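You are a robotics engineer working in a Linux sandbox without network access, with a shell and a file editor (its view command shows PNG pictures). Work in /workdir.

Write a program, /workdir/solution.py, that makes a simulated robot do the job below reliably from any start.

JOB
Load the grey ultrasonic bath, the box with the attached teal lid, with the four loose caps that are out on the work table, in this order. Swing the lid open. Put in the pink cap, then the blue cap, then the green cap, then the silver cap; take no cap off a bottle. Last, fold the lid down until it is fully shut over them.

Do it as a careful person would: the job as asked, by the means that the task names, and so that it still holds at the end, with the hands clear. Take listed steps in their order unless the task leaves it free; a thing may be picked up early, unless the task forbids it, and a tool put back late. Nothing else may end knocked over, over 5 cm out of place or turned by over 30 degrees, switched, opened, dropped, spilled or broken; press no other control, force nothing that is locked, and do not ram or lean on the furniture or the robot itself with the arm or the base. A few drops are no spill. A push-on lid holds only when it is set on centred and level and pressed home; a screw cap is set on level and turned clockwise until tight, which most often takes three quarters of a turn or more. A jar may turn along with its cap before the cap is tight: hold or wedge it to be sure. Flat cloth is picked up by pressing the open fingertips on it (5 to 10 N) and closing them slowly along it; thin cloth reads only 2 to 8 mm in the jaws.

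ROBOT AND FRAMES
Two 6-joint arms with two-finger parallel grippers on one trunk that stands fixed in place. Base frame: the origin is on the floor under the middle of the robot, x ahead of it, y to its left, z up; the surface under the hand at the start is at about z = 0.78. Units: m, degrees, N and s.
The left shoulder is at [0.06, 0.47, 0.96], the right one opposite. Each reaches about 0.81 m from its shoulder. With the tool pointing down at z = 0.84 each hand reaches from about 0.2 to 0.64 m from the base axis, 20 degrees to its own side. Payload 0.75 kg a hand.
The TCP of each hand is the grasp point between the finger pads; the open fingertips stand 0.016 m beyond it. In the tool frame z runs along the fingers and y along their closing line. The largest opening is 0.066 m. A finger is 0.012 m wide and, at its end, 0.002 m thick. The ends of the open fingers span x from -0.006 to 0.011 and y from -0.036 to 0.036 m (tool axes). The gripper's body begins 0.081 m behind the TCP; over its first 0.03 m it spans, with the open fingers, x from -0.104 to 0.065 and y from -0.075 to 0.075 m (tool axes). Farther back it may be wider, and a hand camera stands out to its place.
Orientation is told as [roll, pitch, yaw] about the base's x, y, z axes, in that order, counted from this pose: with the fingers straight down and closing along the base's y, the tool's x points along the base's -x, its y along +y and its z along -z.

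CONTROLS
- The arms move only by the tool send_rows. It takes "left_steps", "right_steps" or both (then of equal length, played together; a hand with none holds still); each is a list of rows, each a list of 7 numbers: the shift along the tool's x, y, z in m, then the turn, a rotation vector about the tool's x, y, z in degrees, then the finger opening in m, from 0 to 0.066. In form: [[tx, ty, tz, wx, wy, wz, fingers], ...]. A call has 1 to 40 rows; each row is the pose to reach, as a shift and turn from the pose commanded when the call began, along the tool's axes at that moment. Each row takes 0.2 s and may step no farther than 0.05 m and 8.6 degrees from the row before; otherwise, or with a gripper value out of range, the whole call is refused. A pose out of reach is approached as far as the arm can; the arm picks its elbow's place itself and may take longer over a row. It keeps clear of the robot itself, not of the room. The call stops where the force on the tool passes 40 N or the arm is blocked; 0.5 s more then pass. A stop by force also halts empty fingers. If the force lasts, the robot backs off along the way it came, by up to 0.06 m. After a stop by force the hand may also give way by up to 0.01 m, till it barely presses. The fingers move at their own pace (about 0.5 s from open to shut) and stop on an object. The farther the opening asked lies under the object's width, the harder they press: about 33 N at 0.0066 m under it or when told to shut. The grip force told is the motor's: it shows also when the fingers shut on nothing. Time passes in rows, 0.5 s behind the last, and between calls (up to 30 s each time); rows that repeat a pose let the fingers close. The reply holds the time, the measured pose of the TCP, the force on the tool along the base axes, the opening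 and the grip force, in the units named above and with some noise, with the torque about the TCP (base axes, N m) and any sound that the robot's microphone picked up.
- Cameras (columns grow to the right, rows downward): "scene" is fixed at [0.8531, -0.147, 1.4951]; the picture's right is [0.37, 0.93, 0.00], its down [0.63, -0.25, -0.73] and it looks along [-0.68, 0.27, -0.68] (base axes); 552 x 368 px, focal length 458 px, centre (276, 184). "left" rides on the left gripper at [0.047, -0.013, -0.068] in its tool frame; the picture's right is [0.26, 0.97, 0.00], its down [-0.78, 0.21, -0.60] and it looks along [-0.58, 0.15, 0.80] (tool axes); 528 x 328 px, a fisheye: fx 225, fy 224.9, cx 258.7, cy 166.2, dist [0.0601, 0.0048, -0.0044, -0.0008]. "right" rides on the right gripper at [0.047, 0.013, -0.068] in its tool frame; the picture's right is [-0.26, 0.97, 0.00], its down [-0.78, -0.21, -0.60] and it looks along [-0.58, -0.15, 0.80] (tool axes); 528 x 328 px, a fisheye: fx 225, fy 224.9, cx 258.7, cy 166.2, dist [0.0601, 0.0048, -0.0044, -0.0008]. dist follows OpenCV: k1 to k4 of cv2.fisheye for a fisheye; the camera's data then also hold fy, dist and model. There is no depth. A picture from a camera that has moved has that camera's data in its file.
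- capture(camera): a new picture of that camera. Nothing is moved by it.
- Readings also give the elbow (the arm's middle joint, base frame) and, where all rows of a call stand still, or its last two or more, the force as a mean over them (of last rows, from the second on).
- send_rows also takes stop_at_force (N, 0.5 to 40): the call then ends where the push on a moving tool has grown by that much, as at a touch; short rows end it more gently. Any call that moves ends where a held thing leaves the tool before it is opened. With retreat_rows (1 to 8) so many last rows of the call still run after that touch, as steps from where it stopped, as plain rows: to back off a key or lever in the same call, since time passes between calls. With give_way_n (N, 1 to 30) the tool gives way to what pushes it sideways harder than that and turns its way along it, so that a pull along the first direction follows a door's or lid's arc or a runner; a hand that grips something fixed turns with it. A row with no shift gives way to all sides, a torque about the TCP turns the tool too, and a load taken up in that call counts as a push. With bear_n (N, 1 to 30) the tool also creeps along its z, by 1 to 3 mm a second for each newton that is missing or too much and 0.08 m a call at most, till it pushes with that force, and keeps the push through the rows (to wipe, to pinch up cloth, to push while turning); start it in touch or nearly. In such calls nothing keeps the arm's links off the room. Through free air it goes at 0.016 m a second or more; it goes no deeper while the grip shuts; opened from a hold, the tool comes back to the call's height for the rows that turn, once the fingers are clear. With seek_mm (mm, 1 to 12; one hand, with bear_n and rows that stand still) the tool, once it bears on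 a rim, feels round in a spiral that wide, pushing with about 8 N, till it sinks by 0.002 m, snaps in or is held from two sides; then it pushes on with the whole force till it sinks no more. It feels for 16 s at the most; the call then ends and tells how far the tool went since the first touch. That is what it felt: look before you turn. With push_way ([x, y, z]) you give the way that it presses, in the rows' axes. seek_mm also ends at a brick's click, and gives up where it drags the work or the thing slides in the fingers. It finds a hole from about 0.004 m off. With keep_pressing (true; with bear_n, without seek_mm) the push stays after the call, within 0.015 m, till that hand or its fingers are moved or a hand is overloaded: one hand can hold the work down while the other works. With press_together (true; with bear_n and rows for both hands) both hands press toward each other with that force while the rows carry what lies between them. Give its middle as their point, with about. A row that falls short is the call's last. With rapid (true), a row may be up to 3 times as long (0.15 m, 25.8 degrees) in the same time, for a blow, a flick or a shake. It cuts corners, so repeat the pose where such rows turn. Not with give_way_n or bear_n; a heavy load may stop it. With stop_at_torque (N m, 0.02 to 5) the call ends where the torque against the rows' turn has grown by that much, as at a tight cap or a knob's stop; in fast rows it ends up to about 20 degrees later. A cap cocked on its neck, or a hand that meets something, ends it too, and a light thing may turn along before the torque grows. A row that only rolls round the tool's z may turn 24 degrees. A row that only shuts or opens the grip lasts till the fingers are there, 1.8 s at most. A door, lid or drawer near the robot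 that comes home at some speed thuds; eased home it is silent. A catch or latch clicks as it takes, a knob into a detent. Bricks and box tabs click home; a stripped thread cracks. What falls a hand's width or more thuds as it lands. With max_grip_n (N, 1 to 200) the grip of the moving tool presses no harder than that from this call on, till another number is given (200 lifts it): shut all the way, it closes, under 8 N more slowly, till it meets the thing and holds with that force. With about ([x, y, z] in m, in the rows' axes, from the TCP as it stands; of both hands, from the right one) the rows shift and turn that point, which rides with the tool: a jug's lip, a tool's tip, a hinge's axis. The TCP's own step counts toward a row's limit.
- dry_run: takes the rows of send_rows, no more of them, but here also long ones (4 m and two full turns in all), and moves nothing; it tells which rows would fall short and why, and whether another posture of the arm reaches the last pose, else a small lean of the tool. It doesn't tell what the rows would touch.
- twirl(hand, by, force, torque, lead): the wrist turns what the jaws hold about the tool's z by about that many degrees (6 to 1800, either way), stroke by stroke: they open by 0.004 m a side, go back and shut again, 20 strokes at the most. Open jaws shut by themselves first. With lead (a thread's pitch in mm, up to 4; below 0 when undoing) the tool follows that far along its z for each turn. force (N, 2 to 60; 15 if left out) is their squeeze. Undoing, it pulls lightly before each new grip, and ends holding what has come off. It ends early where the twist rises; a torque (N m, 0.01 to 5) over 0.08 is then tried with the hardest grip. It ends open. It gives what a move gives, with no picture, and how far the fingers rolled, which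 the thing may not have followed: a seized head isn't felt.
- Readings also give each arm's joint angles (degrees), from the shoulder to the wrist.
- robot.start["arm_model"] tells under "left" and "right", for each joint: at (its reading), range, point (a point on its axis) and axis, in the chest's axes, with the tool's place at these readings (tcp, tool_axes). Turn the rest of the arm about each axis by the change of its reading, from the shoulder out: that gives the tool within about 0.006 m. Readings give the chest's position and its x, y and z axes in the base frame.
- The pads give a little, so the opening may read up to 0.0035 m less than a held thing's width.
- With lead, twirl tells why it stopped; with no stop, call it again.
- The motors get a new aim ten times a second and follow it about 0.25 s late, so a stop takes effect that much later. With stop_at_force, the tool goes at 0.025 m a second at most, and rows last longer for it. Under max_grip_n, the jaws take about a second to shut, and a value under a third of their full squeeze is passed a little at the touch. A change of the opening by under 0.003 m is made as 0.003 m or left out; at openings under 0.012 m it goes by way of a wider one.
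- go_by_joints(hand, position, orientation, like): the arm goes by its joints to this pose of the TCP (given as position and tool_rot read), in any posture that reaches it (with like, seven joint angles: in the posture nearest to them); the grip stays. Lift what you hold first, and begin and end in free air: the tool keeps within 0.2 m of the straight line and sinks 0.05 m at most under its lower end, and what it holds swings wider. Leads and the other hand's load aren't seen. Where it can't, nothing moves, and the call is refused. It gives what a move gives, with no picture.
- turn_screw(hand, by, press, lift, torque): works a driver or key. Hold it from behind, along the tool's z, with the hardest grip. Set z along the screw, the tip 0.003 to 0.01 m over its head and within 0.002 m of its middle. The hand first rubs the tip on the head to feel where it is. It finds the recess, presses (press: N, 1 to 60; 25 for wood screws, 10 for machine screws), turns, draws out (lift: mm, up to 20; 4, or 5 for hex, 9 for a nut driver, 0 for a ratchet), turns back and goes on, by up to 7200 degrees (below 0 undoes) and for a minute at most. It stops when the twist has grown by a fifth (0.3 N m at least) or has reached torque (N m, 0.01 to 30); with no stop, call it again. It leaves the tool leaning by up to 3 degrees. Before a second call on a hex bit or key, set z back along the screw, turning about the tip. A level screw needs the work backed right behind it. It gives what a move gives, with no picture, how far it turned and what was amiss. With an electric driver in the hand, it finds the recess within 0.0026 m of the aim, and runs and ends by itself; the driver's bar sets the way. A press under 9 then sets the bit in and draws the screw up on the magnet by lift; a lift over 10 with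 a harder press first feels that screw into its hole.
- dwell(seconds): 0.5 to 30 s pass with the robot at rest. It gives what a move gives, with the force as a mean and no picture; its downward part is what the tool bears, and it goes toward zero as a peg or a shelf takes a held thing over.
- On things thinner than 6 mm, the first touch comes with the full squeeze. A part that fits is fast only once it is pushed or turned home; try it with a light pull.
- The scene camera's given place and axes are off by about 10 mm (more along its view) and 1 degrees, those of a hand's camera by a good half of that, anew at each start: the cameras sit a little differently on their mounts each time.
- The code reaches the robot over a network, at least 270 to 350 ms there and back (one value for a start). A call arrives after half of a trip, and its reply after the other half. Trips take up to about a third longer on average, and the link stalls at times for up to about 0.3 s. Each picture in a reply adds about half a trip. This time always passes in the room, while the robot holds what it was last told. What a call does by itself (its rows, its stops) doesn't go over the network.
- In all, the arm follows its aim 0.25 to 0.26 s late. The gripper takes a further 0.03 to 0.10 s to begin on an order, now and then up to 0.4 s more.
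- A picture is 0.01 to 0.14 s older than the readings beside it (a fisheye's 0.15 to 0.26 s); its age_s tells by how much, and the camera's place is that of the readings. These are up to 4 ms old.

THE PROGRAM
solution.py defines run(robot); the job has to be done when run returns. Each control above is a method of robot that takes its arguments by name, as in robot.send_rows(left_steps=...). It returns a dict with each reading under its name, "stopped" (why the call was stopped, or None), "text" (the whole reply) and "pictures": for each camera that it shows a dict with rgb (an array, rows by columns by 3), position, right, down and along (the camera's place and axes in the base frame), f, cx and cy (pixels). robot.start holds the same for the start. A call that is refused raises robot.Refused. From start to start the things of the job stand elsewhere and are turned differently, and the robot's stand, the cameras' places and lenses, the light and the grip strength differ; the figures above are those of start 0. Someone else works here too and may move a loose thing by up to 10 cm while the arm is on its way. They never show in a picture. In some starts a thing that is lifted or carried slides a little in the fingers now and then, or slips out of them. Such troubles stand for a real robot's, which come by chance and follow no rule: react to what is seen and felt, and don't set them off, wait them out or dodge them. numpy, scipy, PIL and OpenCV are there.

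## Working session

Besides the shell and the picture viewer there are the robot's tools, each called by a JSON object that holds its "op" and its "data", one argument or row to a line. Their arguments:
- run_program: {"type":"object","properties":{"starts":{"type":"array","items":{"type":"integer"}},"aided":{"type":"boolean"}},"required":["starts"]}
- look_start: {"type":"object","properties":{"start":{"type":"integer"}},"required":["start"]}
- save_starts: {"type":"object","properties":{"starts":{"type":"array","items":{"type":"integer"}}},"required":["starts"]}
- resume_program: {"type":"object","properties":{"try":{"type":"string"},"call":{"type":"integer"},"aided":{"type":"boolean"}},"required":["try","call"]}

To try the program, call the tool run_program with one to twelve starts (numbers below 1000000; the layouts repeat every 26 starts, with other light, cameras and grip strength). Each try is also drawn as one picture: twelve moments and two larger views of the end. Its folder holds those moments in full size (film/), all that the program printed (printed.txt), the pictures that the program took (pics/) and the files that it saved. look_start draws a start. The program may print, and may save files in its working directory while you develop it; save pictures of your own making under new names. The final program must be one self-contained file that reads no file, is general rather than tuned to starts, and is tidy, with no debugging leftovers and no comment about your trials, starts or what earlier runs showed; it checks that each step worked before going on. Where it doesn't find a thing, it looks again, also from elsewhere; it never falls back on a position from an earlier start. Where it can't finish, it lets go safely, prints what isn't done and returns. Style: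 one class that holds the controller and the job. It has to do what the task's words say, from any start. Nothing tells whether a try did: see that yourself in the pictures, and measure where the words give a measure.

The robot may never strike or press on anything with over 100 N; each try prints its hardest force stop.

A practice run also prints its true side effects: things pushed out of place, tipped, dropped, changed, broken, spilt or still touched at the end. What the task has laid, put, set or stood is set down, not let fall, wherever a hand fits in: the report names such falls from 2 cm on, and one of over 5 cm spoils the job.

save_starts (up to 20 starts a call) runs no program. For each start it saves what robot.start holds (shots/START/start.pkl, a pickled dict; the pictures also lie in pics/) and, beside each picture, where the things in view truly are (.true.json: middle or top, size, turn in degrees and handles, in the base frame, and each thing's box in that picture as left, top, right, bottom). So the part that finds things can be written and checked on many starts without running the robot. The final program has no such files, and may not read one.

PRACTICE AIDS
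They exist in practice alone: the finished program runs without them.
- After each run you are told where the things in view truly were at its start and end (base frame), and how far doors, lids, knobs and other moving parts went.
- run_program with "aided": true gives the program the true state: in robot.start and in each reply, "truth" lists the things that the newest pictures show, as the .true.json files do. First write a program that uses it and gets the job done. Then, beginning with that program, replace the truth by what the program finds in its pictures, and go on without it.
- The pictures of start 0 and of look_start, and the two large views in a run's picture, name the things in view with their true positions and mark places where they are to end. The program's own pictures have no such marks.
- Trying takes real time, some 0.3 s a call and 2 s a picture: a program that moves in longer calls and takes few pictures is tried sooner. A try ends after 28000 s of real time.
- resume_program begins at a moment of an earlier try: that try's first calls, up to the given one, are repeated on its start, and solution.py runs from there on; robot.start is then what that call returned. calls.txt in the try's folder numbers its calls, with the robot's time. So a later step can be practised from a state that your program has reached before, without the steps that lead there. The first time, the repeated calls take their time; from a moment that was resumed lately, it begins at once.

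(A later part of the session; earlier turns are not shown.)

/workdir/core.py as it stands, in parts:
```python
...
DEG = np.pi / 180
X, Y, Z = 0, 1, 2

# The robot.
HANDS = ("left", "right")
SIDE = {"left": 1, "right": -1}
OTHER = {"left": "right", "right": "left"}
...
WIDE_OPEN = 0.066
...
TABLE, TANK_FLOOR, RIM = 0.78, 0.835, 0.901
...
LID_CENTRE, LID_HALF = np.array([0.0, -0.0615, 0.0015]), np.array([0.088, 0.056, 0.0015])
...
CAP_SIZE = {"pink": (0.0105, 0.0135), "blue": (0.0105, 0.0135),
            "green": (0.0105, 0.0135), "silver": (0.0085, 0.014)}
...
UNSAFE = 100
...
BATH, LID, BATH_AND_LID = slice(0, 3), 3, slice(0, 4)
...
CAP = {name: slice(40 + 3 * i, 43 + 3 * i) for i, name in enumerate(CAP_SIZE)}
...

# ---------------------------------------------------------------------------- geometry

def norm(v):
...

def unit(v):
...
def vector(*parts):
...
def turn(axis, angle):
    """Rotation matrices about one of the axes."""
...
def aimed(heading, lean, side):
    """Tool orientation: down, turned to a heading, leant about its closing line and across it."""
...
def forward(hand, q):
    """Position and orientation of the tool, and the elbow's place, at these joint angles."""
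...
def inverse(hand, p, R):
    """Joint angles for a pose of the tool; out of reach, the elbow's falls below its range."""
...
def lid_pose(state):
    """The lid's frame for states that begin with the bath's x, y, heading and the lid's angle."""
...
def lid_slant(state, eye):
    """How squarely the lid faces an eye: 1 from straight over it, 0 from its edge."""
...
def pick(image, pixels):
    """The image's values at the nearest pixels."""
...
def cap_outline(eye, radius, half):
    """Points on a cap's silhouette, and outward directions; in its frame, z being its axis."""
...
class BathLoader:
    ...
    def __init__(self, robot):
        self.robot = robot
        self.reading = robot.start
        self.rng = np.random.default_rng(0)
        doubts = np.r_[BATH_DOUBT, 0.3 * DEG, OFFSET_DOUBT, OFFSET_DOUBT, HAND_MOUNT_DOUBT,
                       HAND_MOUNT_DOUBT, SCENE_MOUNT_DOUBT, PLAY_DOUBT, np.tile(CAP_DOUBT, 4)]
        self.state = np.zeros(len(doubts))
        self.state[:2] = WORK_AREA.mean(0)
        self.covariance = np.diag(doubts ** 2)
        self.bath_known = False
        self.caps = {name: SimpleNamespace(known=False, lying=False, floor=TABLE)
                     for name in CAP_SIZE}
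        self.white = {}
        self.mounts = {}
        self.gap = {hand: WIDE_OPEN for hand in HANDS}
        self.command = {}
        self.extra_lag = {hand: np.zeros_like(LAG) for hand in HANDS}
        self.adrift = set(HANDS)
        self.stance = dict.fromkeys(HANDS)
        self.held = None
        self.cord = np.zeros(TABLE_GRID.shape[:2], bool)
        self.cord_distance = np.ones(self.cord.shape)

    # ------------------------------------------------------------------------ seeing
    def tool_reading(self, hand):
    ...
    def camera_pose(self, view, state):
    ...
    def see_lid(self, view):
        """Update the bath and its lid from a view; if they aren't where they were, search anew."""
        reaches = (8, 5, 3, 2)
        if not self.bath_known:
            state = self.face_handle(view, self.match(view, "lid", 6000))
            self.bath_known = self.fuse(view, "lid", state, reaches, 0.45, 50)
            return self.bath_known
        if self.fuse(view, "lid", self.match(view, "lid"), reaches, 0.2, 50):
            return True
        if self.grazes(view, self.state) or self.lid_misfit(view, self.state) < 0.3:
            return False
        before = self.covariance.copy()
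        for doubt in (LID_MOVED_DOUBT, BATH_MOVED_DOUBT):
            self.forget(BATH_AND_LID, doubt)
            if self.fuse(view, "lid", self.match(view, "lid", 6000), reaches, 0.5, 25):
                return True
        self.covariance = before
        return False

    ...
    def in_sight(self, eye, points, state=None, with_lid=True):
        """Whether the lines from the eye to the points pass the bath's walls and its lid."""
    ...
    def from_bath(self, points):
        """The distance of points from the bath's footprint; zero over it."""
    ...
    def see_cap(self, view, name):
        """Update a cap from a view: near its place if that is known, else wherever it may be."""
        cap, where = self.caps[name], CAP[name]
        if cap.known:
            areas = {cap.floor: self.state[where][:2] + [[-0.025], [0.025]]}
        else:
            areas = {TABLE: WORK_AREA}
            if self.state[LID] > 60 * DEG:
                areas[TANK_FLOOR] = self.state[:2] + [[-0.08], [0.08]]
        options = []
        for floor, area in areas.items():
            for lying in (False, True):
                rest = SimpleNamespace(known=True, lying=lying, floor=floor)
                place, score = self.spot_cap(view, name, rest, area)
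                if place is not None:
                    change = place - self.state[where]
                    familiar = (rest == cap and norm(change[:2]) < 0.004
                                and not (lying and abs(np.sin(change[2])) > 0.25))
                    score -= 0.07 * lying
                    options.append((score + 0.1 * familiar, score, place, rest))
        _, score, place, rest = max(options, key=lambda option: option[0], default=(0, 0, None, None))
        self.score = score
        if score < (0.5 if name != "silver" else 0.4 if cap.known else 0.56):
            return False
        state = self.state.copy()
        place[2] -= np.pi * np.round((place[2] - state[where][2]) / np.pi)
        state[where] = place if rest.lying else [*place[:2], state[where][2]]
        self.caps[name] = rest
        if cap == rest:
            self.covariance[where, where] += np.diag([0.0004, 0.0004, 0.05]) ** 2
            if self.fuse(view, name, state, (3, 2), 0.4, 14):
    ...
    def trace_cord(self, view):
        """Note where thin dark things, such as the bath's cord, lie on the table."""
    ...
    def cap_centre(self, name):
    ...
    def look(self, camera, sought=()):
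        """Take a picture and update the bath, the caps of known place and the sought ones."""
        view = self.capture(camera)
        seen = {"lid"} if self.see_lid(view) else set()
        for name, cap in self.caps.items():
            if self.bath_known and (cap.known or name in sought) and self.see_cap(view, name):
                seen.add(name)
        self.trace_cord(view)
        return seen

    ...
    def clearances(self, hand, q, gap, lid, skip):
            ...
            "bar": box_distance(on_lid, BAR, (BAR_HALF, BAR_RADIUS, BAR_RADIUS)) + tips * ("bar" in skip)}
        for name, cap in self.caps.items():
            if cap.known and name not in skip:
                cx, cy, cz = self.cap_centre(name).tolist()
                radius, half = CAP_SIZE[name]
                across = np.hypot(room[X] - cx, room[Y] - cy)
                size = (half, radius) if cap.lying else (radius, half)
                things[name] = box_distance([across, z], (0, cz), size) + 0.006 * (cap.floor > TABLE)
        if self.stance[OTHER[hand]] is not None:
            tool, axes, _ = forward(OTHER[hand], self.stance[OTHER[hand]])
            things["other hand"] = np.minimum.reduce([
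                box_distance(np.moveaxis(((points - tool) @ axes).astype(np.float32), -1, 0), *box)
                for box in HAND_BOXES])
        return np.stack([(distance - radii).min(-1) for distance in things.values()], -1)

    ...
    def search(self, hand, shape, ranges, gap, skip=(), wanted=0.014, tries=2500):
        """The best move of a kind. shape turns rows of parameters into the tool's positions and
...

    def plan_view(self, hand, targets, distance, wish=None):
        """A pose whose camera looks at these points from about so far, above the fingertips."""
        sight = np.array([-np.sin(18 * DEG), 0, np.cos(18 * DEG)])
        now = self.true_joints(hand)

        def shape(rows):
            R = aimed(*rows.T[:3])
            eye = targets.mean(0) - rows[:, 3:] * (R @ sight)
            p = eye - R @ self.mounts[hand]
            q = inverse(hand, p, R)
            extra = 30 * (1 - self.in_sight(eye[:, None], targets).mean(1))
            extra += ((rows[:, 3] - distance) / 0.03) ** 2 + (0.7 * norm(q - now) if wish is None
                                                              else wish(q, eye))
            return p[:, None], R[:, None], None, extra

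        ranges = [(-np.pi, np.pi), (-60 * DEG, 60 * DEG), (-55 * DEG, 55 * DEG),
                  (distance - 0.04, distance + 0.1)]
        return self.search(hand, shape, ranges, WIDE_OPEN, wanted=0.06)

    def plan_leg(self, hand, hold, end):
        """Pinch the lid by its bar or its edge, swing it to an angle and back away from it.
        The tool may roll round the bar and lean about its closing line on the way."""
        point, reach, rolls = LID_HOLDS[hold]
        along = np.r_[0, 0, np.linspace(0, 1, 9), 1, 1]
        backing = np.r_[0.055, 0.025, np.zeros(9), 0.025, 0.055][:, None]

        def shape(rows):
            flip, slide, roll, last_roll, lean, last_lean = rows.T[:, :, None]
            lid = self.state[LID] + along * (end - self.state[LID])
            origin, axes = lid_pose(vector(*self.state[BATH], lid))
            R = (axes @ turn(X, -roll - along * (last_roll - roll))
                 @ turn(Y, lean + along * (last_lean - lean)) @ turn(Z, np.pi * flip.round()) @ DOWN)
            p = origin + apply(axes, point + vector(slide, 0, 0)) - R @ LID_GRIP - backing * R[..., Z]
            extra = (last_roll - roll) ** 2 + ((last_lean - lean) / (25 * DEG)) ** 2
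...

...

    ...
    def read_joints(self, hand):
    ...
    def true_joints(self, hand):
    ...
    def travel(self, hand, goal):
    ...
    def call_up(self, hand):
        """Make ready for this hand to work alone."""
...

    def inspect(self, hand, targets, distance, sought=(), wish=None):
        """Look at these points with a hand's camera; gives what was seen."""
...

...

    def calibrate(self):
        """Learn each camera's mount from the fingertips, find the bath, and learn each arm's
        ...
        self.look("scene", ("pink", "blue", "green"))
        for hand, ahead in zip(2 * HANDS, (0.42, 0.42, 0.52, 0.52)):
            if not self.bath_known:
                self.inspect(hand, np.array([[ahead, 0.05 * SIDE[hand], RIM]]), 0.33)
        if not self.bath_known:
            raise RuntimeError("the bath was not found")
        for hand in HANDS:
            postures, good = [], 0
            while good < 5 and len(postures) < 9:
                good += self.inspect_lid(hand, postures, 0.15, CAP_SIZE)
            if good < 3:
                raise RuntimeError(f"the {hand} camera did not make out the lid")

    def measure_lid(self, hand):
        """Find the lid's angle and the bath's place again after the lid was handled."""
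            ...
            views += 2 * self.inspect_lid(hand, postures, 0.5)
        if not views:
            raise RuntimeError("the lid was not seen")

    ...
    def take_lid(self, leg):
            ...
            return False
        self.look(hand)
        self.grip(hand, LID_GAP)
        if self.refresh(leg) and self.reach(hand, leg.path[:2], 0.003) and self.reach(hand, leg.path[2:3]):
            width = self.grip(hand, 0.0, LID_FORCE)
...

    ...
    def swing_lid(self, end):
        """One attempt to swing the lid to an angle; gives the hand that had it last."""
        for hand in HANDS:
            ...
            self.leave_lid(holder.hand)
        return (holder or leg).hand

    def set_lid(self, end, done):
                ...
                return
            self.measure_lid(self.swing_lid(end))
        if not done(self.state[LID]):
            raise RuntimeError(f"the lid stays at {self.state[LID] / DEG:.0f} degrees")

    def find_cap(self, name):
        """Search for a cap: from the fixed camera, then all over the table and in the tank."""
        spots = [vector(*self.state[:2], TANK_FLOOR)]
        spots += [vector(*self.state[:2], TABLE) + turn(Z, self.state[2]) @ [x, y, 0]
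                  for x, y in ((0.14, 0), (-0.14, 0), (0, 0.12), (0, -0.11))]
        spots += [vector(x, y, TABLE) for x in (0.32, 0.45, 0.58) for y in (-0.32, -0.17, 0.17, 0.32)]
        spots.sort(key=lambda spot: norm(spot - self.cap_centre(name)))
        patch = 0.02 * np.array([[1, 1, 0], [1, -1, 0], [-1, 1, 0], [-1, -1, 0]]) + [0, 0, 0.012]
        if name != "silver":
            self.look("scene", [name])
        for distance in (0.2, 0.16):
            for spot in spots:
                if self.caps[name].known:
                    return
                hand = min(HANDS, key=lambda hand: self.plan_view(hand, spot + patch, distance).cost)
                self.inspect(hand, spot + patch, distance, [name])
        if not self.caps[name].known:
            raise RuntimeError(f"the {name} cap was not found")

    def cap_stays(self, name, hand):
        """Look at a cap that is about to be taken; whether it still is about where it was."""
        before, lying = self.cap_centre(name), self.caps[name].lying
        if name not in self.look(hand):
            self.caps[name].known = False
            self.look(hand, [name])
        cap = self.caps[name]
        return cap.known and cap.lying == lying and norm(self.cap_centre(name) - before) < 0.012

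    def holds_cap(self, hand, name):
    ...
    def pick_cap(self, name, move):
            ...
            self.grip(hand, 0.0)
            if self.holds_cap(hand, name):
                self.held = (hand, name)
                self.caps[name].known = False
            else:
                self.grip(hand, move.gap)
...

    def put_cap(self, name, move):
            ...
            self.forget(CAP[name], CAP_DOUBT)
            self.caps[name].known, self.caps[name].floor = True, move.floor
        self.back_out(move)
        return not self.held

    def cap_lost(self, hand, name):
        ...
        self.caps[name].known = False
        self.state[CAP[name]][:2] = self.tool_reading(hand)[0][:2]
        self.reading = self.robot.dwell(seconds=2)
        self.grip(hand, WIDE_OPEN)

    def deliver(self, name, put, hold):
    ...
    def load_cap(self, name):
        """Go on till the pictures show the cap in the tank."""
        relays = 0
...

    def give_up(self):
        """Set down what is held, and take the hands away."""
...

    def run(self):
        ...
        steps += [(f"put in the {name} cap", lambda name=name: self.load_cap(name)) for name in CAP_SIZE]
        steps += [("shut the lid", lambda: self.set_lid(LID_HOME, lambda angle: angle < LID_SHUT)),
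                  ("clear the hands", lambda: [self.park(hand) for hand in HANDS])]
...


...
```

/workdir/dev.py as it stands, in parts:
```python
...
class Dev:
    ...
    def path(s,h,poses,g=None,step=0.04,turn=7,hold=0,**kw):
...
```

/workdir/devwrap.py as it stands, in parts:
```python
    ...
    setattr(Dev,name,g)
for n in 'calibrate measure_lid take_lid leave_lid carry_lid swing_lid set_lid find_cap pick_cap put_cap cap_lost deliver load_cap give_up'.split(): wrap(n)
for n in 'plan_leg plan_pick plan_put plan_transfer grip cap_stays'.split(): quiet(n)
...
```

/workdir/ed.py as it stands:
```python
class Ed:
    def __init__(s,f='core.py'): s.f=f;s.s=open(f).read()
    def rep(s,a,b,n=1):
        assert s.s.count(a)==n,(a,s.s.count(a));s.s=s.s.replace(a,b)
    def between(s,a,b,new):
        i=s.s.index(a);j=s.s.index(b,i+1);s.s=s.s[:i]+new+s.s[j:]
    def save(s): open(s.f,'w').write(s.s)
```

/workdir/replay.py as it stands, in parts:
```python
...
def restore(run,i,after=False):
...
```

View /workdir/v/a.png

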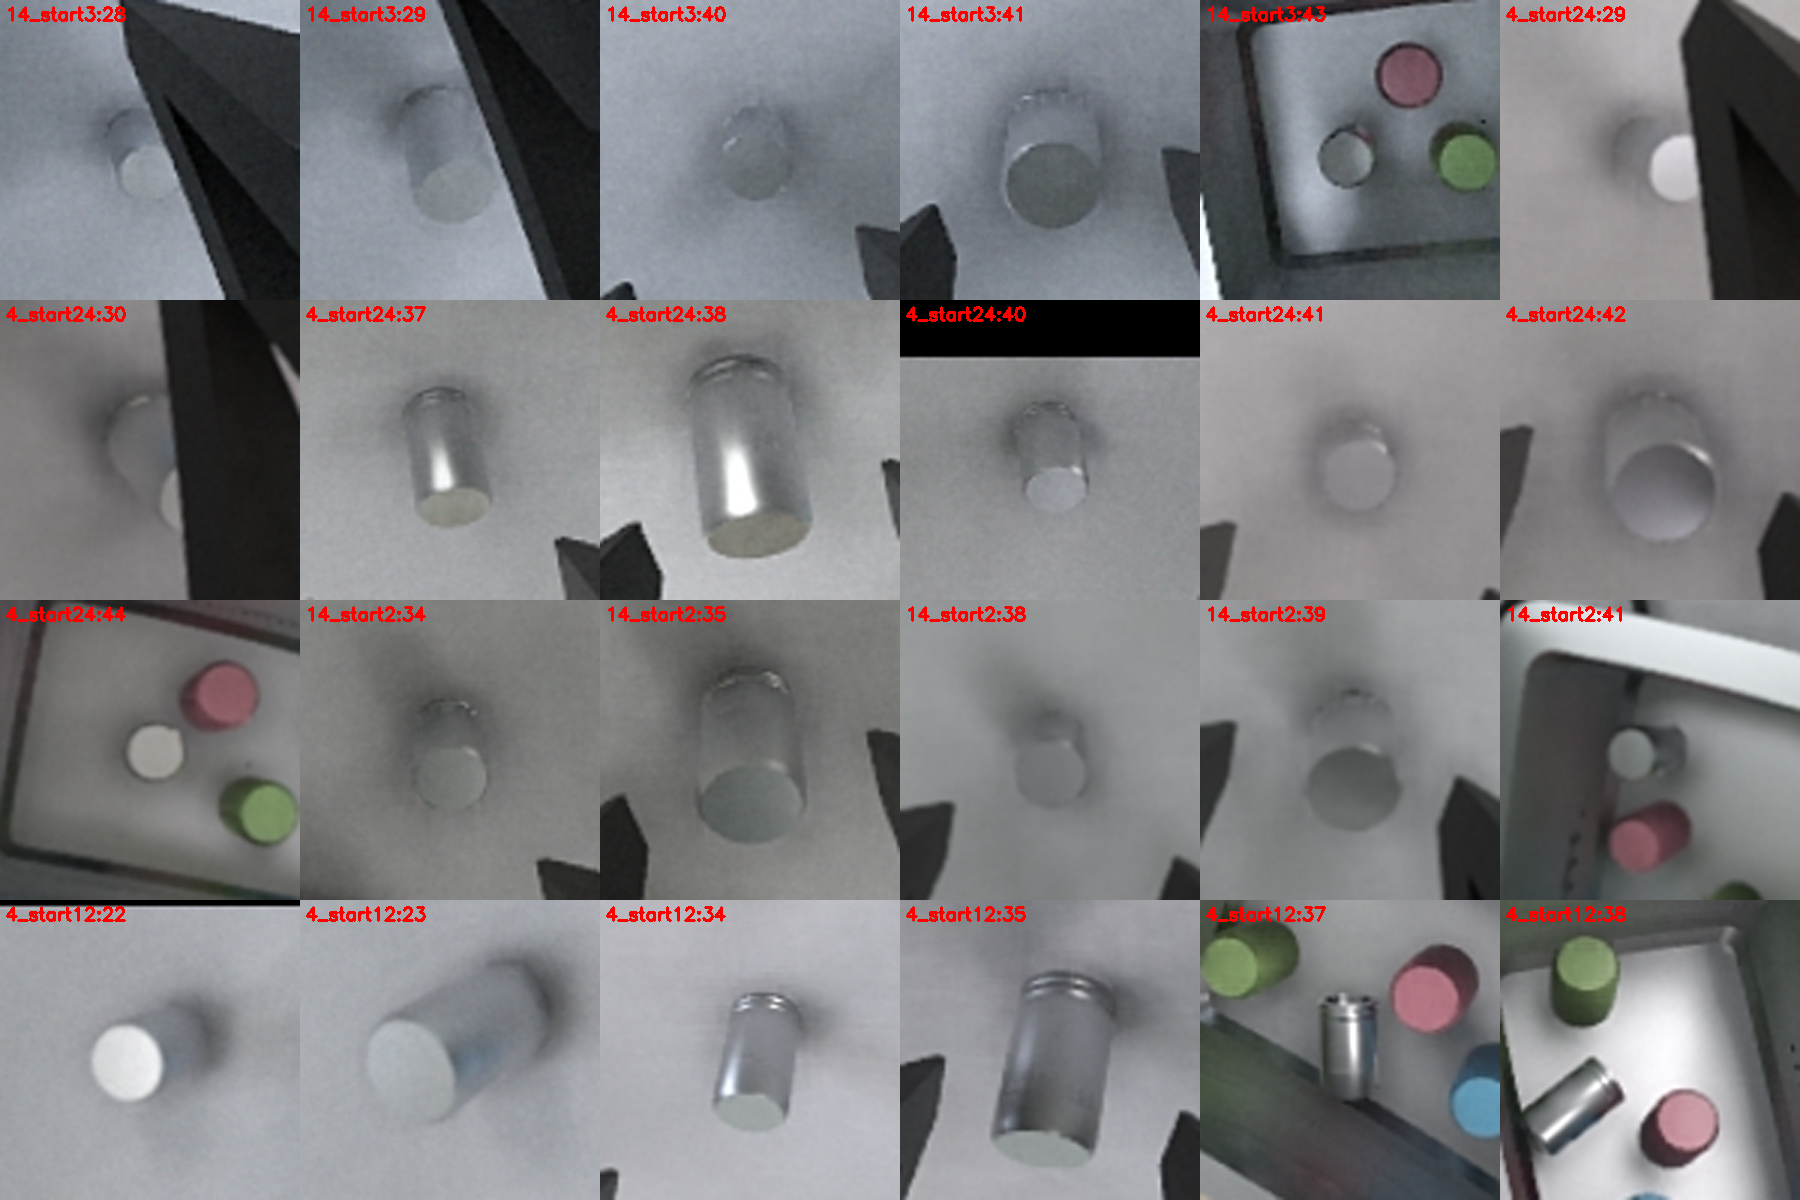

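```bash
cd /workdir && python3 - <<'E'
from ed import Ed
e=Ed()
e.between('def cap_outline(','class BathLoader','''def cap_outline(eye, radius, half):
    """Points on a cap's silhouette and, last, on the inner rim of the end that faces the eye, with
    outward directions; in its frame, z being its axis."""
    sight = unit(-eye)[..., None, :]
    facing = -np.sign(sight[..., Z])
    sideways = unit(np.cross([0.0, 0.0, 1.0], sight))
    arc = np.linspace(35, 145, 8) * DEG
    angles = np.r_[arc, -arc, np.repeat([0, np.pi], 4), np.zeros(8)] - facing * np.r_[np.zeros(24), arc]
    outward = np.cos(angles)[..., None] * sideways + np.sin(angles)[..., None] * np.cross(sight, sideways)
    ends = np.sign(outward[..., Z] - radius * sight[..., Z] / norm(eye)[..., None])
    ends[..., 16:24] = np.tile(np.linspace(-0.7, 0.7, 4), 2)
    ends[..., 24:] = facing
    return radius * unit(outward * [1, 1, 0]) + vector(0, 0, half * ends), outward


''')
e.rep('''        return cap_outline(eye, *CAP_SIZE[part])
''','''        points, outward = cap_outline(eye, *CAP_SIZE[part])
        return points[:24], outward[:24]
''')
e.rep('''0.3 * (pick(kind, beyond) == 1).mean(1)''','''0.3 * (pick(kind, beyond[:, :24]) == 1).mean(1)''')
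e.save()
E
export OMP_NUM_THREADS=1; (python3 silv.py runs/013_start0 runs/014_start2 runs/014_start3 > /tmp/a2 & python3 silv.py runs/014_start24 runs/014_start12 > /tmp/b2; wait); cat > silst.py <<'E'
import sys,re,numpy as np
t=''.join(open(f).read() for f in sys.argv[1:])
F=re.findall(r'\d+([UL]T?):([\d.]+)@([\d.]+)\(',t)
for k in('U','L','UT','LT'): print('false',k,sorted([float(s) for a,s,d in F if a==k])[::-1][:12])
P=re.findall(r' (\d+)U(T?):([\d.]+)@([\d.]+) \1LT?:([\d.]+)@',' '.join(l for l in t.split('\n') if 'TRUE' in l))
P=np.array([[float(x) for x in p[2:]] for p in P])
for nm,m in(('near',P[:,1]<0.24),('far',P[:,1]>=0.24)):
    print(nm,m.sum(),'U pct',np.percentile(P[m,0],[0,10,25,50,90]).round(2),'U-L pct',np.percentile(P[m,0]-P[m,2],[0,10,25,50,90]).round(2))
E
python3 silst.py /tmp/a /tmp/b; echo; python3 silst.py /tmp/a2 /tmp/b2
```

```text
false U [0.48, 0.47, 0.46, 0.46, 0.45, 0.43, 0.43]
false L [0.6, 0.59, 0.57, 0.55, 0.54, 0.53, 0.52, 0.52, 0.5, 0.5, 0.49, 0.48]
false UT [0.58, 0.54, 0.53, 0.52, 0.51, 0.48, 0.48, 0.48, 0.45, 0.45, 0.44, 0.44]
false LT [0.62, 0.58, 0.57, 0.56, 0.55, 0.54, 0.54, 0.53, 0.53, 0.53, 0.5, 0.5]
near 26 U pct [0.4  0.55 0.63 0.7  0.84] U-L pct [-0.1  -0.05 -0.01  0.03  0.22]
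far 45 U pct [0.41 0.48 0.61 0.74 0.86] U-L pct [-0.13 -0.05 -0.02  0.03  0.22]

false U [0.46, 0.42, 0.42]
false L [0.53, 0.46, 0.44, 0.44, 0.43, 0.42]
false UT [0.51, 0.51, 0.51, 0.46, 0.45, 0.45, 0.44, 0.44, 0.44, 0.44, 0.43]
false LT [0.42]
near 22 U pct [0.36 0.47 0.58 0.64 0.82] U-L pct [-0.06  0.02  0.1   0.17  0.42]
far 39 U pct [0.28 0.46 0.52 0.6  0.76] U-L pct [-0.18 -0.12 -0.05  0.08  0.28]
```

```bash
cd /workdir && python3 - <<'E'
from ed import Ed
e=Ed()
e.rep('''            if self.state[LID] > 60 * DEG:
                areas[TANK_FLOOR]''','''            if name in self.over_tank:
                areas[TANK_FLOOR]''')
e.rep('''                    score -= 0.07 * lying
''','''                    far = norm(eye - vector(*place[:2], floor)) > 0.25
                    score -= lying * (0.15 if far and name == "silver" else 0.05)
''')
e.rep('''        options = []
        for floor, area in areas.items():''','''        eye, options = self.camera_pose(view, self.state)[0], []
        for floor, area in areas.items():''')
e.rep('''0.4 if cap.known else 0.56)''','''0.36 if cap.known else 0.52)''')
e.rep('''        self.held = None
        self.cord =''','''        self.held = None
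        self.seen = set()
        self.over_tank = set()
        self.cord =''')
e.between('''        seen = {"lid"} if self.see_lid''','''    # ------''','''        self.seen = {"lid"} if self.see_lid(view) else set()
        for name, cap in self.caps.items():
            wanted = (cap.known or name in sought) and (name, camera) != ("silver", "scene")
            if self.bath_known and wanted and self.see_cap(view, name):
                self.seen.add(name)
        self.trace_cord(view)
        return self.seen

''')
e.rep('''        if self.stance[OTHER[hand]] is not None:
            tool, axes''','''        if self.stance[OTHER[hand]] is not None and "other hand" not in skip:
            tool, axes''')
e.between('    def plan_view(self','    def plan_leg','''    def plan_view(self, hand, targets, distance, tried):
        """A pose whose camera looks at these points from about so far, above the fingertips, and
        which is unlike the tried ones. Of a lid, whose corners are given, it faces the face."""
        sight = np.array([-np.sin(18 * DEG), 0, np.cos(18 * DEG)])
        now = self.true_joints(hand)

        def shape(rows):
            R = aimed(*rows.T[:3])
            eye = targets.mean(0) - rows[:, 3:] * (R @ sight)
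            p = eye - R @ self.mounts[hand]
            q = inverse(hand, p, R)
            extra = 30 * (1 - self.in_sight(eye[:, None], targets).mean(1))
            extra += ((rows[:, 3] - distance) / 0.03) ** 2 + 0.3 * norm(q - now)
            if len(targets) > 1:
                face = unit(np.cross(targets[1] - targets[0], targets[2] - targets[0]))
                extra += 150 * np.maximum(0.72 - np.abs(R @ sight @ face), 0) ** 2
            for posture in tried:
                extra += 8 * np.exp(-(norm((q - posture) * [2, 2, 1.5, 1, 1, 0.6]) / (75 * DEG)) ** 2)
            return p[:, None], R[:, None], None, extra

        ranges = [(-np.pi, np.pi), (-60 * DEG, 60 * DEG), (-55 * DEG, 55 * DEG),
                  (distance - 0.04, distance + 0.1)]
        return self.search(hand, shape, ranges, WIDE_OPEN, ("other hand",), wanted=0.06)

''')
e.rep('''Of a lid, whose corners are given, it faces the face."""''','''Several points span a face, which is seen squarely."""''')
e.between('    def inspect(self','    def calibrate','''    def inspect(self, hands, targets, distance, tried, sought=()):
        """Look at these points with the better placed of the hands; gives what was seen.
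        The posture is added to the tried ones."""
        move = min((self.plan_view(hand, targets, distance, tried) for hand in hands),
                   key=lambda move: move.cost + 3 * (self.stance[move.hand] is None))
        tried.append(move.path[0])
        if move.cost >= UNSAFE:
            return set()
        self.call_up(move.hand)
        self.gap[move.hand] = WIDE_OPEN
        self.travel(move.hand, move.path[0])
        return self.look(move.hand, sought)

    def inspect_lid(self, hands, tried, sought=()):
        origin, axes = lid_pose(self.state)
        corners = origin + (LID_CENTRE + LID_HALF * SQUARE) @ axes.T
        return "lid" in self.inspect(hands, corners, 0.22, tried, sought)

''')
e.rep('''X, Y, Z = 0, 1, 2
''','''X, Y, Z = 0, 1, 2
SQUARE = np.array([[1, 1, 0], [1, -1, 0], [-1, 1, 0], [-1, -1, 0]])
''')
e.between('''        for hand, ahead in zip(2 * HANDS''','''        if not self.bath_known:
            raise''','''        for hand, ahead in zip(2 * HANDS, (0.42, 0.42, 0.52, 0.52)):
            if not self.bath_known:
                self.inspect([hand], [ahead, 0.05 * SIDE[hand], RIM] + 0.1 * SQUARE, 0.33, [])
''')
e.between('''            postures, good = [], 0''','''            if good < 3:''','''            tried, good = [], 0
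            while good < 5 and len(tried) < 9:
                good += self.inspect_lid([hand], tried, CAP_SIZE)
''')
e.between('    def measure_lid(self','        if not views:','''    def measure_lid(self):
        """Find the lid's angle and the bath's place again after the lid was handled."""
        tried = []
        views = "lid" in self.look("scene")
        while views < 3 and len(tried) < 4:
            views += 2 * self.inspect_lid(HANDS, tried)
''')
e.rep('''        """One attempt to swing the lid to an angle; gives the hand that had it last."""''','''        """One attempt to swing the lid to an angle."""''')
e.rep('''        return (holder or leg).hand
''','')
e.rep('''            self.measure_lid(self.swing_lid(end))
''','''            self.swing_lid(end)
            self.measure_lid()
''')
e.between('    def find_cap(self','    def cap_stays','''    def find_cap(self, name):
        """Search for a cap: from the fixed camera, then place by place, beginning where it was."""
        centre = vector(*self.state[:2], TABLE + 0.012)
        spots = [centre + turn(Z, self.state[2]) @ [x, y, 0]
                 for x, y in ((0.14, 0), (-0.14, 0), (0, 0.12), (0, -0.11))]
        spots += [vector(x, y, centre[Z]) for x in (0.31, 0.45, 0.58) for y in (-0.32, -0.17, 0.17, 0.32)]
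        spots += [vector(0.31, 0.0, centre[Z])]
        spots.sort(key=lambda spot: norm(spot - self.cap_centre(name)))
        if name in self.over_tank:
            spots.insert(0, centre + [0, 0, TANK_FLOOR - TABLE])
        if name in self.look("scene", [name]):
            return True
        tried = [[] for _ in spots]
        return any(name in self.inspect(HANDS, spot + 0.02 * SQUARE, distance, postures, [name])
                   for distance in (0.2, 0.16) for spot, postures in zip(spots, tried))

    def confirm_cap(self, name):
        """See a cap at its place, from elsewhere if need be; else the place is no longer known."""
        tried = []
        while name not in self.seen and len(tried) < 3:
            self.inspect(HANDS, self.cap_centre(name)[None], 0.16, tried)
        self.caps[name].known = name in self.seen

''')
e.rep('''            if self.holds_cap(hand, name):
                self.held = (hand, name)
                self.caps[name].known = False
            else:''','''            self.caps[name].known = False
            if self.holds_cap(hand, name):
                self.held = (hand, name)
            else:''')
e.rep('''            self.caps[name].known, self.caps[name].floor = True, move.floor
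''','''            self.caps[name].known, self.caps[name].floor = True, move.floor
            if move.floor == TANK_FLOOR:
                self.over_tank.add(name)
''')
e.rep('''        self.state[CAP[name]][:2] = self.tool_reading(hand)[0][:2]
''','''        self.state[CAP[name]][:2] = self.tool_reading(hand)[0][:2]
        if self.from_bath(self.cap_centre(name)) < 0.07:
            self.over_tank.add(name)
''')
e.rep('''        if name not in self.look(hand):
            centre = self.cap_centre(name)[None]
            self.caps[name].known = name in self.inspect(hand, centre, 0.16)
''','''        self.look(hand)
        self.confirm_cap(name)
''')
e.rep('''            if not self.caps[name].known:
                self.find_cap(name)
            if self.caps[name].floor == TANK_FLOOR:
                return
''','''            found = self.caps[name].known or self.find_cap(name)
            if self.caps[name].floor == TANK_FLOOR:
                return
            if not found:
                raise RuntimeError(f"the {name} cap was not found")
''')
e.rep('''        """Go on till the pictures show the cap in the tank."""''','''        """Go on till the cap is seen in the tank, or was set down there and is seen nowhere else."""''')
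e.rep('''    def give_up(self):''','''    def check_load(self):
        """Make sure that the caps are all still in the tank."""
        for name in [name for name, cap in self.caps.items() if cap.known and name not in self.seen]:
            self.confirm_cap(name)
            self.load_cap(name)

    def give_up(self):''')
e.rep('''        steps += [("shut the lid"''','''        steps += [("check the load", self.check_load),
                  ("shut the lid"''')
e.save()
e=Ed('devwrap.py')
e.rep("find_cap pick_cap","find_cap confirm_cap check_load pick_cap")
e.save()
E
grep -n "lid_slant" core.py; python3 -m pyflakes core.py 2>/dev/null | head; cat > smoke.py <<'E'
from replay import *
L,v=restore('runs/014_start24',19,True)
for h in HANDS: L.command[h]=L.read_joints(h)
o,A=lid_pose(L.state);c=o+(LID_CENTRE+LID_HALF*SQUARE)@A.T
for h in HANDS:
    tried=[]
    for k in range(5):
        m=L.plan_view(h,c,0.22,tried);tried.append(m.path[0]);p,R,_=forward(h,m.path[0]);print(h,round(m.cost,1),(m.path[0]/DEG).round(),lid_slant(L.state,p+R@L.mounts[h]).round(2))
E
python3 smoke.py
```

```text
217:def lid_slant(state, eye):
539:        return lid_slant(state, self.camera_pose(view, state)[0]) < 0.33
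left 1.2 [-30.  25.  64. -17.  64.  78.] 0.7
left 1.0 [ -35.   11.  102.  -44.   24. -118.] 0.83
left 2.5 [-21.  41.  49. -45.  82. -84.] 0.88
left 1.1 [-54.  11. 108.  84.  24.  61.] 0.72
left 4.4 [-57.  38.  42.  33.  87.  34.] 0.82
right 0.5 [ 25.  38.  64.  63.  62. 122.] 0.7
right 2.2 [ 39.  36.  47.  11.  67. -79.] 0.72
right 4.5 [ 37.  13. 102.  75.  19. 122.] 0.7
right 5.6 [  74.   50.   50.  -67.   71. -138.] 0.58
right 3.3 [ 62.  33.  56. -27.  63. 138.] 0.75
```

{"op": "run_program", "data": {
  "starts": [1,4,5,6,7,8,9,10,11,13,14,15]
}}

```text
start 1: the program ran to its end; ended at 422 s after 147 calls; force stops 0; side effects: none; picture: runs/015_start1/film.png
truly, at the start (base frame, m): bath lid middle [0.412, 0.044, 0.903], turned to -0.0 degrees (shut 0.0, open 100.0); spray cap middle [0.49, 0.2, 0.794], turned -90.0 degrees; spray cap middle [0.45, -0.1, 0.794], turned -90.0 degrees; spray cap middle [0.41, 0.2, 0.794], turned -90.0 degrees; roll-on cap middle [0.38, -0.1, 0.794], turned -90.0 degrees; bath start button middle [0.34, 0.05, 0.836], slid to -0.0 (shut 0.0, open 0.003); ultrasonic bath middle [0.415, 0.041, 0.842], turned -130.0 degrees; ultrasonic bath cord middle [0.469, -0.18, 0.792]
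truly, at the end (base frame, m): bath lid middle [0.412, 0.044, 0.903], turned to -0.0 degrees (shut 0.0, open 100.0); spray cap middle [0.442, 0.067, 0.849], turned -52.0 degrees; bath top [0.413, 0.043, 0.835], turned -131.0 degrees; spray cap middle [0.418, 0.032, 0.849], turned 166.0 degrees; spray cap middle [0.379, 0.025, 0.849], turned -49.0 degrees; ultrasonic bath cord middle [0.469, -0.18, 0.792]
truly, parts that move: bath lid turns from 0 (shut) to 100 (open) degrees: -0 at the start, -0 to 100 on the way, -0 at the end; bath start button slides from 0 (shut) to 3 (open) mm: -0 at the start, -0 to -0 on the way, -0 at the end
The four caps are in the bath and its lid is shut.
calls 147 t 421.7 real 739 cpu 36 {'go_by_joints': 5, 'send_rows': 617, 'capture': 77}

start 4: the program ran to its end; ended at 431 s after 156 calls; force stops 0; side effects: none; picture: runs/015_start4/film.png
truly, at the start (base frame, m): bath lid middle [0.413, 0.053, 0.903], turned to -0.0 degrees (shut 0.0, open 100.0); spray cap middle [0.49, 0.15, 0.794], turned -90.0 degrees; spray cap middle [0.45, -0.15, 0.794], turned -90.0 degrees; spray cap middle [0.41, 0.15, 0.794], turned -90.0 degrees; roll-on cap middle [0.38, -0.15, 0.794], turned -90.0 degrees; bath start button middle [0.362, 0.103, 0.836], slid to -0.0 (shut 0.0, open 0.003); ultrasonic bath middle [0.413, 0.048, 0.842], turned -171.0 degrees; ultrasonic bath cord middle [0.456, -0.141, 0.791]
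truly, at the end (base frame, m): bath lid middle [0.413, 0.053, 0.903], turned to -0.0 degrees (shut 0.0, open 100.0); spray cap middle [0.389, 0.033, 0.849], turned -103.0 degrees; bath top [0.413, 0.051, 0.835], turned -171.0 degrees; spray cap middle [0.431, 0.056, 0.849], turned -169.0 degrees; spray cap middle [0.38, 0.071, 0.849], turned -101.0 degrees; roll-on cap middle [0.457, 0.042, 0.849], turned -116.0 degrees
truly, parts that move: bath lid turns from 0 (shut) to 100 (open) degrees: -0 at the start, -0 to 100 on the way, -0 at the end; bath start button slides from 0 (shut) to 3 (open) mm: -0 at the start, -0 to -0 on the way, -0 at the end
The four caps are in the bath and its lid is shut.
calls 156 t 431.3 real 774 cpu 36 {'go_by_joints': 5, 'send_rows': 646, 'capture': 82}

start 5: the program ran to its end; ended at 428 s after 156 calls; force stops 0; side effects: none; picture: runs/015_start5/film.png
truly, at the start (base frame, m): bath lid middle [0.453, 0.035, 0.903], turned to -0.0 degrees (shut 0.0, open 100.0); spray cap middle [0.49, 0.2, 0.794], turned -90.0 degrees; spray cap middle [0.45, -0.1, 0.794], turned -90.0 degrees; spray cap middle [0.41, 0.2, 0.794], turned -90.0 degrees; roll-on cap middle [0.38, -0.1, 0.794], turned -90.0 degrees; bath start button middle [0.405, -0.019, 0.836], slid to -0.0 (shut 0.0, open 0.003); ultrasonic bath middle [0.458, 0.036, 0.842], turned -78.0 degrees; ultrasonic bath cord middle [0.529, -0.161, 0.795]
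truly, at the end (base frame, m): bath lid middle [0.453, 0.035, 0.903], turned to -0.0 degrees (shut 0.0, open 100.0)
truly, parts that move: bath lid turns from 0 (shut) to 100 (open) degrees: -0 at the start, -0 to 96.4 on the way, -0 at the end; bath start button slides from 0 (shut) to 3 (open) mm: -0 at the start, -0 to -0 on the way, -0 at the end
150 heard: thud
The four caps are in the bath and its lid is shut.
calls 156 t 427.9 real 788 cpu 43 {'go_by_joints': 5, 'send_rows': 666, 'capture': 71}

start 6: the program ran to its end; ended at 407 s after 147 calls; force stops 0; side effects: none; picture: runs/015_start6/film.png
truly, at the start (base frame, m): bath lid middle [0.396, 0.007, 0.903], turned to -0.0 degrees (shut 0.0, open 100.0); spray cap middle [0.49, 0.15, 0.794], turned -90.0 degrees; spray cap middle [0.45, -0.15, 0.794], turned -90.0 degrees; spray cap middle [0.41, 0.15, 0.794], turned -90.0 degrees; roll-on cap middle [0.38, -0.15, 0.794], turned -90.0 degrees; bath start button middle [0.427, -0.057, 0.836], slid to -0.0 (shut 0.0, open 0.003); ultrasonic bath middle [0.397, 0.012, 0.842], turned -10.0 degrees; ultrasonic bath cord middle [0.557, -0.082, 0.791]
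truly, at the end (base frame, m): bath lid middle [0.396, 0.007, 0.903], turned to -0.0 degrees (shut 0.0, open 100.0); bath top [0.396, 0.009, 0.835], turned -10.0 degrees
truly, parts that move: bath lid turns from 0 (shut) to 100 (open) degrees: -0 at the start, -0 to 100 on the way, -0 at the end; bath start button slides from 0 (shut) to 3 (open) mm: -0 at the start, -0 to -0 on the way, -0 at the end
The four caps are in the bath and its lid is shut.
calls 147 t 406.5 real 755 cpu 37 {'go_by_joints': 5, 'send_rows': 630, 'capture': 79}

start 7: the program ran to its end; ended at 405 s after 151 calls; force stops 0; side effects: none; picture: runs/015_start7/film.png
truly, at the start (base frame, m): bath lid middle [0.435, 0.004, 0.903], turned to -0.0 degrees (shut 0.0, open 100.0); spray cap middle [0.49, 0.15, 0.794], turned -90.0 degrees; spray cap middle [0.45, -0.15, 0.794], turned -90.0 degrees; spray cap middle [0.41, 0.15, 0.794], turned -90.0 degrees; roll-on cap middle [0.38, -0.15, 0.794], turned -90.0 degrees; bath start button middle [0.444, 0.075, 0.836], slid to -0.0 (shut 0.0, open 0.003); ultrasonic bath middle [0.432, 0.001, 0.842], turned 137.0 degrees; ultrasonic bath cord middle [0.459, -0.126, 0.791]
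truly, at the end (base frame, m): bath lid middle [0.435, 0.004, 0.903], turned to -0.0 degrees (shut 0.0, open 100.0); bath top [0.434, 0.003, 0.835], turned 137.0 degrees
truly, parts that move: bath lid turns from 0 (shut) to 100 (open) degrees: -0 at the start, -0 to 100 on the way, -0 at the end; bath start button slides from 0 (shut) to 3 (open) mm: -0 at the start, -0 to -0 on the way, -0 at the end
146 heard: thud
The four caps are in the bath and its lid is shut.
calls 151 t 405.0 real 751 cpu 35 {'go_by_joints': 5, 'send_rows': 629, 'capture': 77}

start 8: the program ran to its end; ended at 409 s after 149 calls; force stops 0; side effects: none; picture: runs/015_start8/film.png
truly, at the start (base frame, m): bath lid middle [0.351, 0.0, 0.903], turned to -0.0 degrees (shut 0.0, open 100.0); spray cap middle [0.49, 0.15, 0.794], turned -90.0 degrees; spray cap middle [0.45, -0.15, 0.794], turned -90.0 degrees; spray cap middle [0.41, 0.15, 0.794], turned -90.0 degrees; roll-on cap middle [0.38, -0.15, 0.794], turned -90.0 degrees; bath start button middle [0.293, 0.042, 0.836], slid to -0.0 (shut 0.0, open 0.003); ultrasonic bath middle [0.353, -0.005, 0.842], turned -162.0 degrees; ultrasonic bath cord middle [0.436, -0.173, 0.791]
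truly, at the end (base frame, m): bath lid middle [0.351, -0.001, 0.903], turned to -0.0 degrees (shut 0.0, open 100.0); spray cap middle [0.325, -0.027, 0.849], turned -104.0 degrees; bath top [0.352, -0.002, 0.835], turned -162.0 degrees; spray cap middle [0.38, 0.001, 0.849], turned 134.0 degrees; spray cap middle [0.328, 0.006, 0.849], turned -88.0 degrees; ultrasonic bath cord middle [0.436, -0.173, 0.791]
truly, parts that move: bath lid turns from 0 (shut) to 100 (open) degrees: -0 at the start, -0 to 100 on the way, -0 at the end; bath start button slides from 0 (shut) to 3 (open) mm: -0 at the start, -0 to -0 on the way, -0 at the end
The four caps are in the bath and its lid is shut.
calls 149 t 408.8 real 754 cpu 43 {'go_by_joints': 6, 'send_rows': 615, 'capture': 85}

start 9: the program ran to its end; ended at 388 s after 149 calls; force stops 0; side effects: none; picture: runs/015_start9/film.png
truly, at the start (base frame, m): bath lid middle [0.365, 0.001, 0.903], turned to -0.0 degrees (shut 0.0, open 100.0); spray cap middle [0.49, 0.15, 0.794], turned -90.0 degrees; spray cap middle [0.45, -0.15, 0.794], turned -90.0 degrees; spray cap middle [0.41, 0.15, 0.794], turned -90.0 degrees; roll-on cap middle [0.38, -0.15, 0.794], turned -90.0 degrees; bath start button middle [0.379, -0.069, 0.836], slid to -0.0 (shut 0.0, open 0.003); ultrasonic bath middle [0.367, 0.006, 0.842], turned -24.0 degrees; ultrasonic bath cord middle [0.553, -0.089, 0.791]; ultrasonic bath plug middle [0.65, -0.25, 0.801], turned -90.0 degrees
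truly, at the end (base frame, m): bath lid middle [0.365, 0.002, 0.903], turned to -0.0 degrees (shut 0.0, open 100.0); bath top [0.366, 0.004, 0.835], turned -24.0 degrees
truly, parts that move: bath lid turns from 0 (shut) to 100 (open) degrees: -0 at the start, -0 to 97.6 on the way, -0 at the end; bath start button slides from 0 (shut) to 3 (open) mm: -0 at the start, -0 to -0 on the way, -0 at the end
The four caps are in the bath and its lid is shut.
calls 149 t 387.4 real 718 cpu 35 {'go_by_joints': 6, 'send_rows': 598, 'capture': 77}

start 10: the program ran to its end; ended at 513 s after 186 calls; force stops 0; side effects: none; picture: runs/015_start10/film.png
truly, at the start (base frame, m): bath lid middle [0.509, 0.045, 0.903], turned to -0.0 degrees (shut 0.0, open 100.0); spray cap middle [0.54, 0.2, 0.794], turned -90.0 degrees; spray cap middle [0.5, -0.1, 0.794], turned -90.0 degrees; spray cap middle [0.46, 0.2, 0.794], turned -90.0 degrees; roll-on cap middle [0.43, -0.1, 0.794], turned -90.0 degrees; ultrasonic bath middle [0.514, 0.043, 0.842], turned -116.0 degrees; ultrasonic bath cord middle [0.55, -0.183, 0.795]
truly, at the end (base frame, m): bath lid middle [0.51, 0.043, 0.903], turned to -0.0 degrees (shut 0.0, open 100.0)
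truly, parts that move: bath lid turns from 0 (shut) to 100 (open) degrees: -0 at the start, -0 to 100 on the way, -0 at the end; bath start button slides from 0 (shut) to 3 (open) mm: -0 at the start, -0 to -0 on the way, -0 at the end
180 heard: thud
The four caps are in the bath and its lid is shut.
calls 186 t 512.4 real 863 cpu 47 {'go_by_joints': 6, 'send_rows': 724, 'capture': 82}

start 11: the program ran to its end; ended at 448 s after 166 calls; force stops 0; side effects: none; picture: runs/015_start11/film.png
truly, at the start (base frame, m): bath lid middle [0.428, 0.048, 0.903], turned to -0.0 degrees (shut 0.0, open 100.0); spray cap middle [0.49, 0.15, 0.794], turned -90.0 degrees; spray cap middle [0.45, -0.151, 0.794], turned -90.0 degrees; spray cap middle [0.41, 0.15, 0.794], turned -90.0 degrees; roll-on cap middle [0.38, -0.15, 0.794], turned -90.0 degrees; bath start button middle [0.38, 0.101, 0.836], slid to -0.0 (shut 0.0, open 0.003); ultrasonic bath middle [0.428, 0.043, 0.842], turned -174.0 degrees; ultrasonic bath cord middle [0.457, -0.142, 0.791]
truly, at the end (base frame, m): bath lid middle [0.428, 0.048, 0.903], turned to -0.0 degrees (shut 0.0, open 100.0); spray cap middle [0.455, 0.033, 0.849], turned -106.0 degrees; bath top [0.428, 0.046, 0.835], turned -174.0 degrees; spray cap middle [0.401, 0.021, 0.849], turned 74.0 degrees; spray cap middle [0.401, 0.046, 0.849], turned 86.0 degrees; bath start button middle [0.38, 0.101, 0.836], slid to -0.0 (shut 0.0, open 0.003); ultrasonic bath cord middle [0.455, -0.146, 0.791]
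truly, parts that move: bath lid turns from 0 (shut) to 100 (open) degrees: -0 at the start, -0 to 100 on the way, -0 at the end; bath start button slides from 0 (shut) to 3 (open) mm: -0 at the start, -0 to -0 on the way, -0 at the end
The four caps are in the bath and its lid is shut.
calls 166 t 447.6 real 758 cpu 38 {'go_by_joints': 5, 'send_rows': 630, 'capture': 82}

start 13: the program ran to its end; ended at 499 s after 176 calls; force stops 0; side effects: none; picture: runs/015_start13/film.png
truly, at the start (base frame, m): bath lid middle [0.455, 0.019, 0.903], turned to -0.0 degrees (shut 0.0, open 100.0); spray cap middle [0.49, 0.15, 0.794], turned -90.0 degrees; spray cap middle [0.45, -0.15, 0.794], turned -90.0 degrees; spray cap middle [0.41, 0.15, 0.794], turned -90.0 degrees; roll-on cap middle [0.38, -0.15, 0.794], turned -90.0 degrees; bath start button middle [0.467, 0.09, 0.836], slid to -0.0 (shut 0.0, open 0.003); ultrasonic bath middle [0.452, 0.016, 0.842], turned 135.0 degrees; ultrasonic bath cord middle [0.469, -0.116, 0.791]
truly, at the end (base frame, m): bath lid middle [0.455, 0.019, 0.903], turned to -0.0 degrees (shut 0.0, open 100.0); spray cap middle [0.433, 0.014, 0.849], turned -53.0 degrees; bath top [0.454, 0.018, 0.835], turned 135.0 degrees; spray cap middle [0.467, -0.006, 0.849], turned 119.0 degrees; spray cap middle [0.448, 0.045, 0.849], turned 20.0 degrees; roll-on cap middle [0.487, 0.017, 0.849], turned 166.0 degrees
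truly, parts that move: bath lid turns from 0 (shut) to 100 (open) degrees: -0 at the start, -0 to 100 on the way, -0 at the end; bath start button slides from 0 (shut) to 3 (open) mm: -0 at the start, -0 to -0 on the way, -0 at the end
The four caps are in the bath and its lid is shut.
calls 176 t 498.9 real 880 cpu 38 {'go_by_joints': 7, 'send_rows': 743, 'capture': 90}

start 14: the program ran to its end; ended at 410 s after 156 calls; force stops 0; side effects: none; picture: runs/015_start14/film.png
truly, at the start (base frame, m): bath lid middle [0.37, -0.049, 0.903], turned to -0.0 degrees (shut 0.0, open 100.0); spray cap middle [0.49, 0.15, 0.794], turned -90.0 degrees; spray cap middle [0.45, -0.15, 0.794], turned -90.0 degrees; spray cap middle [0.41, 0.15, 0.794], turned -90.0 degrees; roll-on cap middle [0.38, -0.15, 0.794], turned -90.0 degrees; bath start button middle [0.408, -0.109, 0.836], slid to -0.0 (shut 0.0, open 0.003); ultrasonic bath middle [0.37, -0.044, 0.842], turned -3.0 degrees; ultrasonic bath cord middle [0.547, -0.092, 0.791]; ultrasonic bath plug middle [0.65, -0.25, 0.801], turned -90.0 degrees
truly, at the end (base frame, m): bath lid middle [0.37, -0.049, 0.903], turned to -0.0 degrees (shut 0.0, open 100.0); bath top [0.37, -0.047, 0.835], turned -3.0 degrees; bath start button middle [0.408, -0.109, 0.836], slid to -0.0 (shut 0.0, open 0.003)
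truly, parts that move: bath lid turns from 0 (shut) to 100 (open) degrees: -0 at the start, -0 to 97.2 on the way, -0 at the end; bath start button slides from 0 (shut) to 3 (open) mm: -0 at the start, -0 to -0 on the way, -0 at the end
The four caps are in the bath and its lid is shut.
calls 156 t 409.4 real 720 cpu 39 {'go_by_joints': 5, 'send_rows': 593, 'capture': 79}

start 15: the program ran to its end; ended at 473 s after 189 calls; force stops 0; side effects: none; picture: runs/015_start15/film.png
truly, at the start (base frame, m): bath lid middle [0.506, 0.031, 0.903], turned to -0.0 degrees (shut 0.0, open 100.0); spray cap middle [0.54, 0.15, 0.794], turned -90.0 degrees; spray cap middle [0.5, -0.15, 0.794], turned -90.0 degrees; spray cap middle [0.46, 0.15, 0.794], turned -90.0 degrees; roll-on cap middle [0.43, -0.15, 0.794], turned -90.0 degrees; bath start button middle [0.458, 0.084, 0.836], slid to -0.0 (shut 0.0, open 0.003); ultrasonic bath middle [0.506, 0.026, 0.842], turned -174.0 degrees; ultrasonic bath cord middle [0.518, -0.158, 0.792]
truly, at the end (base frame, m): bath lid middle [0.506, 0.03, 0.903], turned to -0.0 degrees (shut 0.0, open 100.0); spray cap middle [0.483, 0.007, 0.849], turned -62.0 degrees; bath top [0.506, 0.029, 0.835], turned -174.0 degrees; spray cap middle [0.531, 0.014, 0.849], turned 159.0 degrees; spray cap middle [0.481, 0.038, 0.849], turned -64.0 degrees; roll-on cap middle [0.552, 0.018, 0.843], turned -16.0 degrees
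truly, parts that move: bath lid turns from 0 (shut) to 100 (open) degrees: -0 at the start, -0 to 100 on the way, -0 at the end; bath start button slides from 0 (shut) to 3 (open) mm: -0 at the start, -0 to -0 on the way, -0 at the end
184 heard: thud
The four caps are in the bath and its lid is shut.
calls 189 t 472.4 real 784 cpu 39 {'go_by_joints': 5, 'send_rows': 651, 'capture': 84}
```

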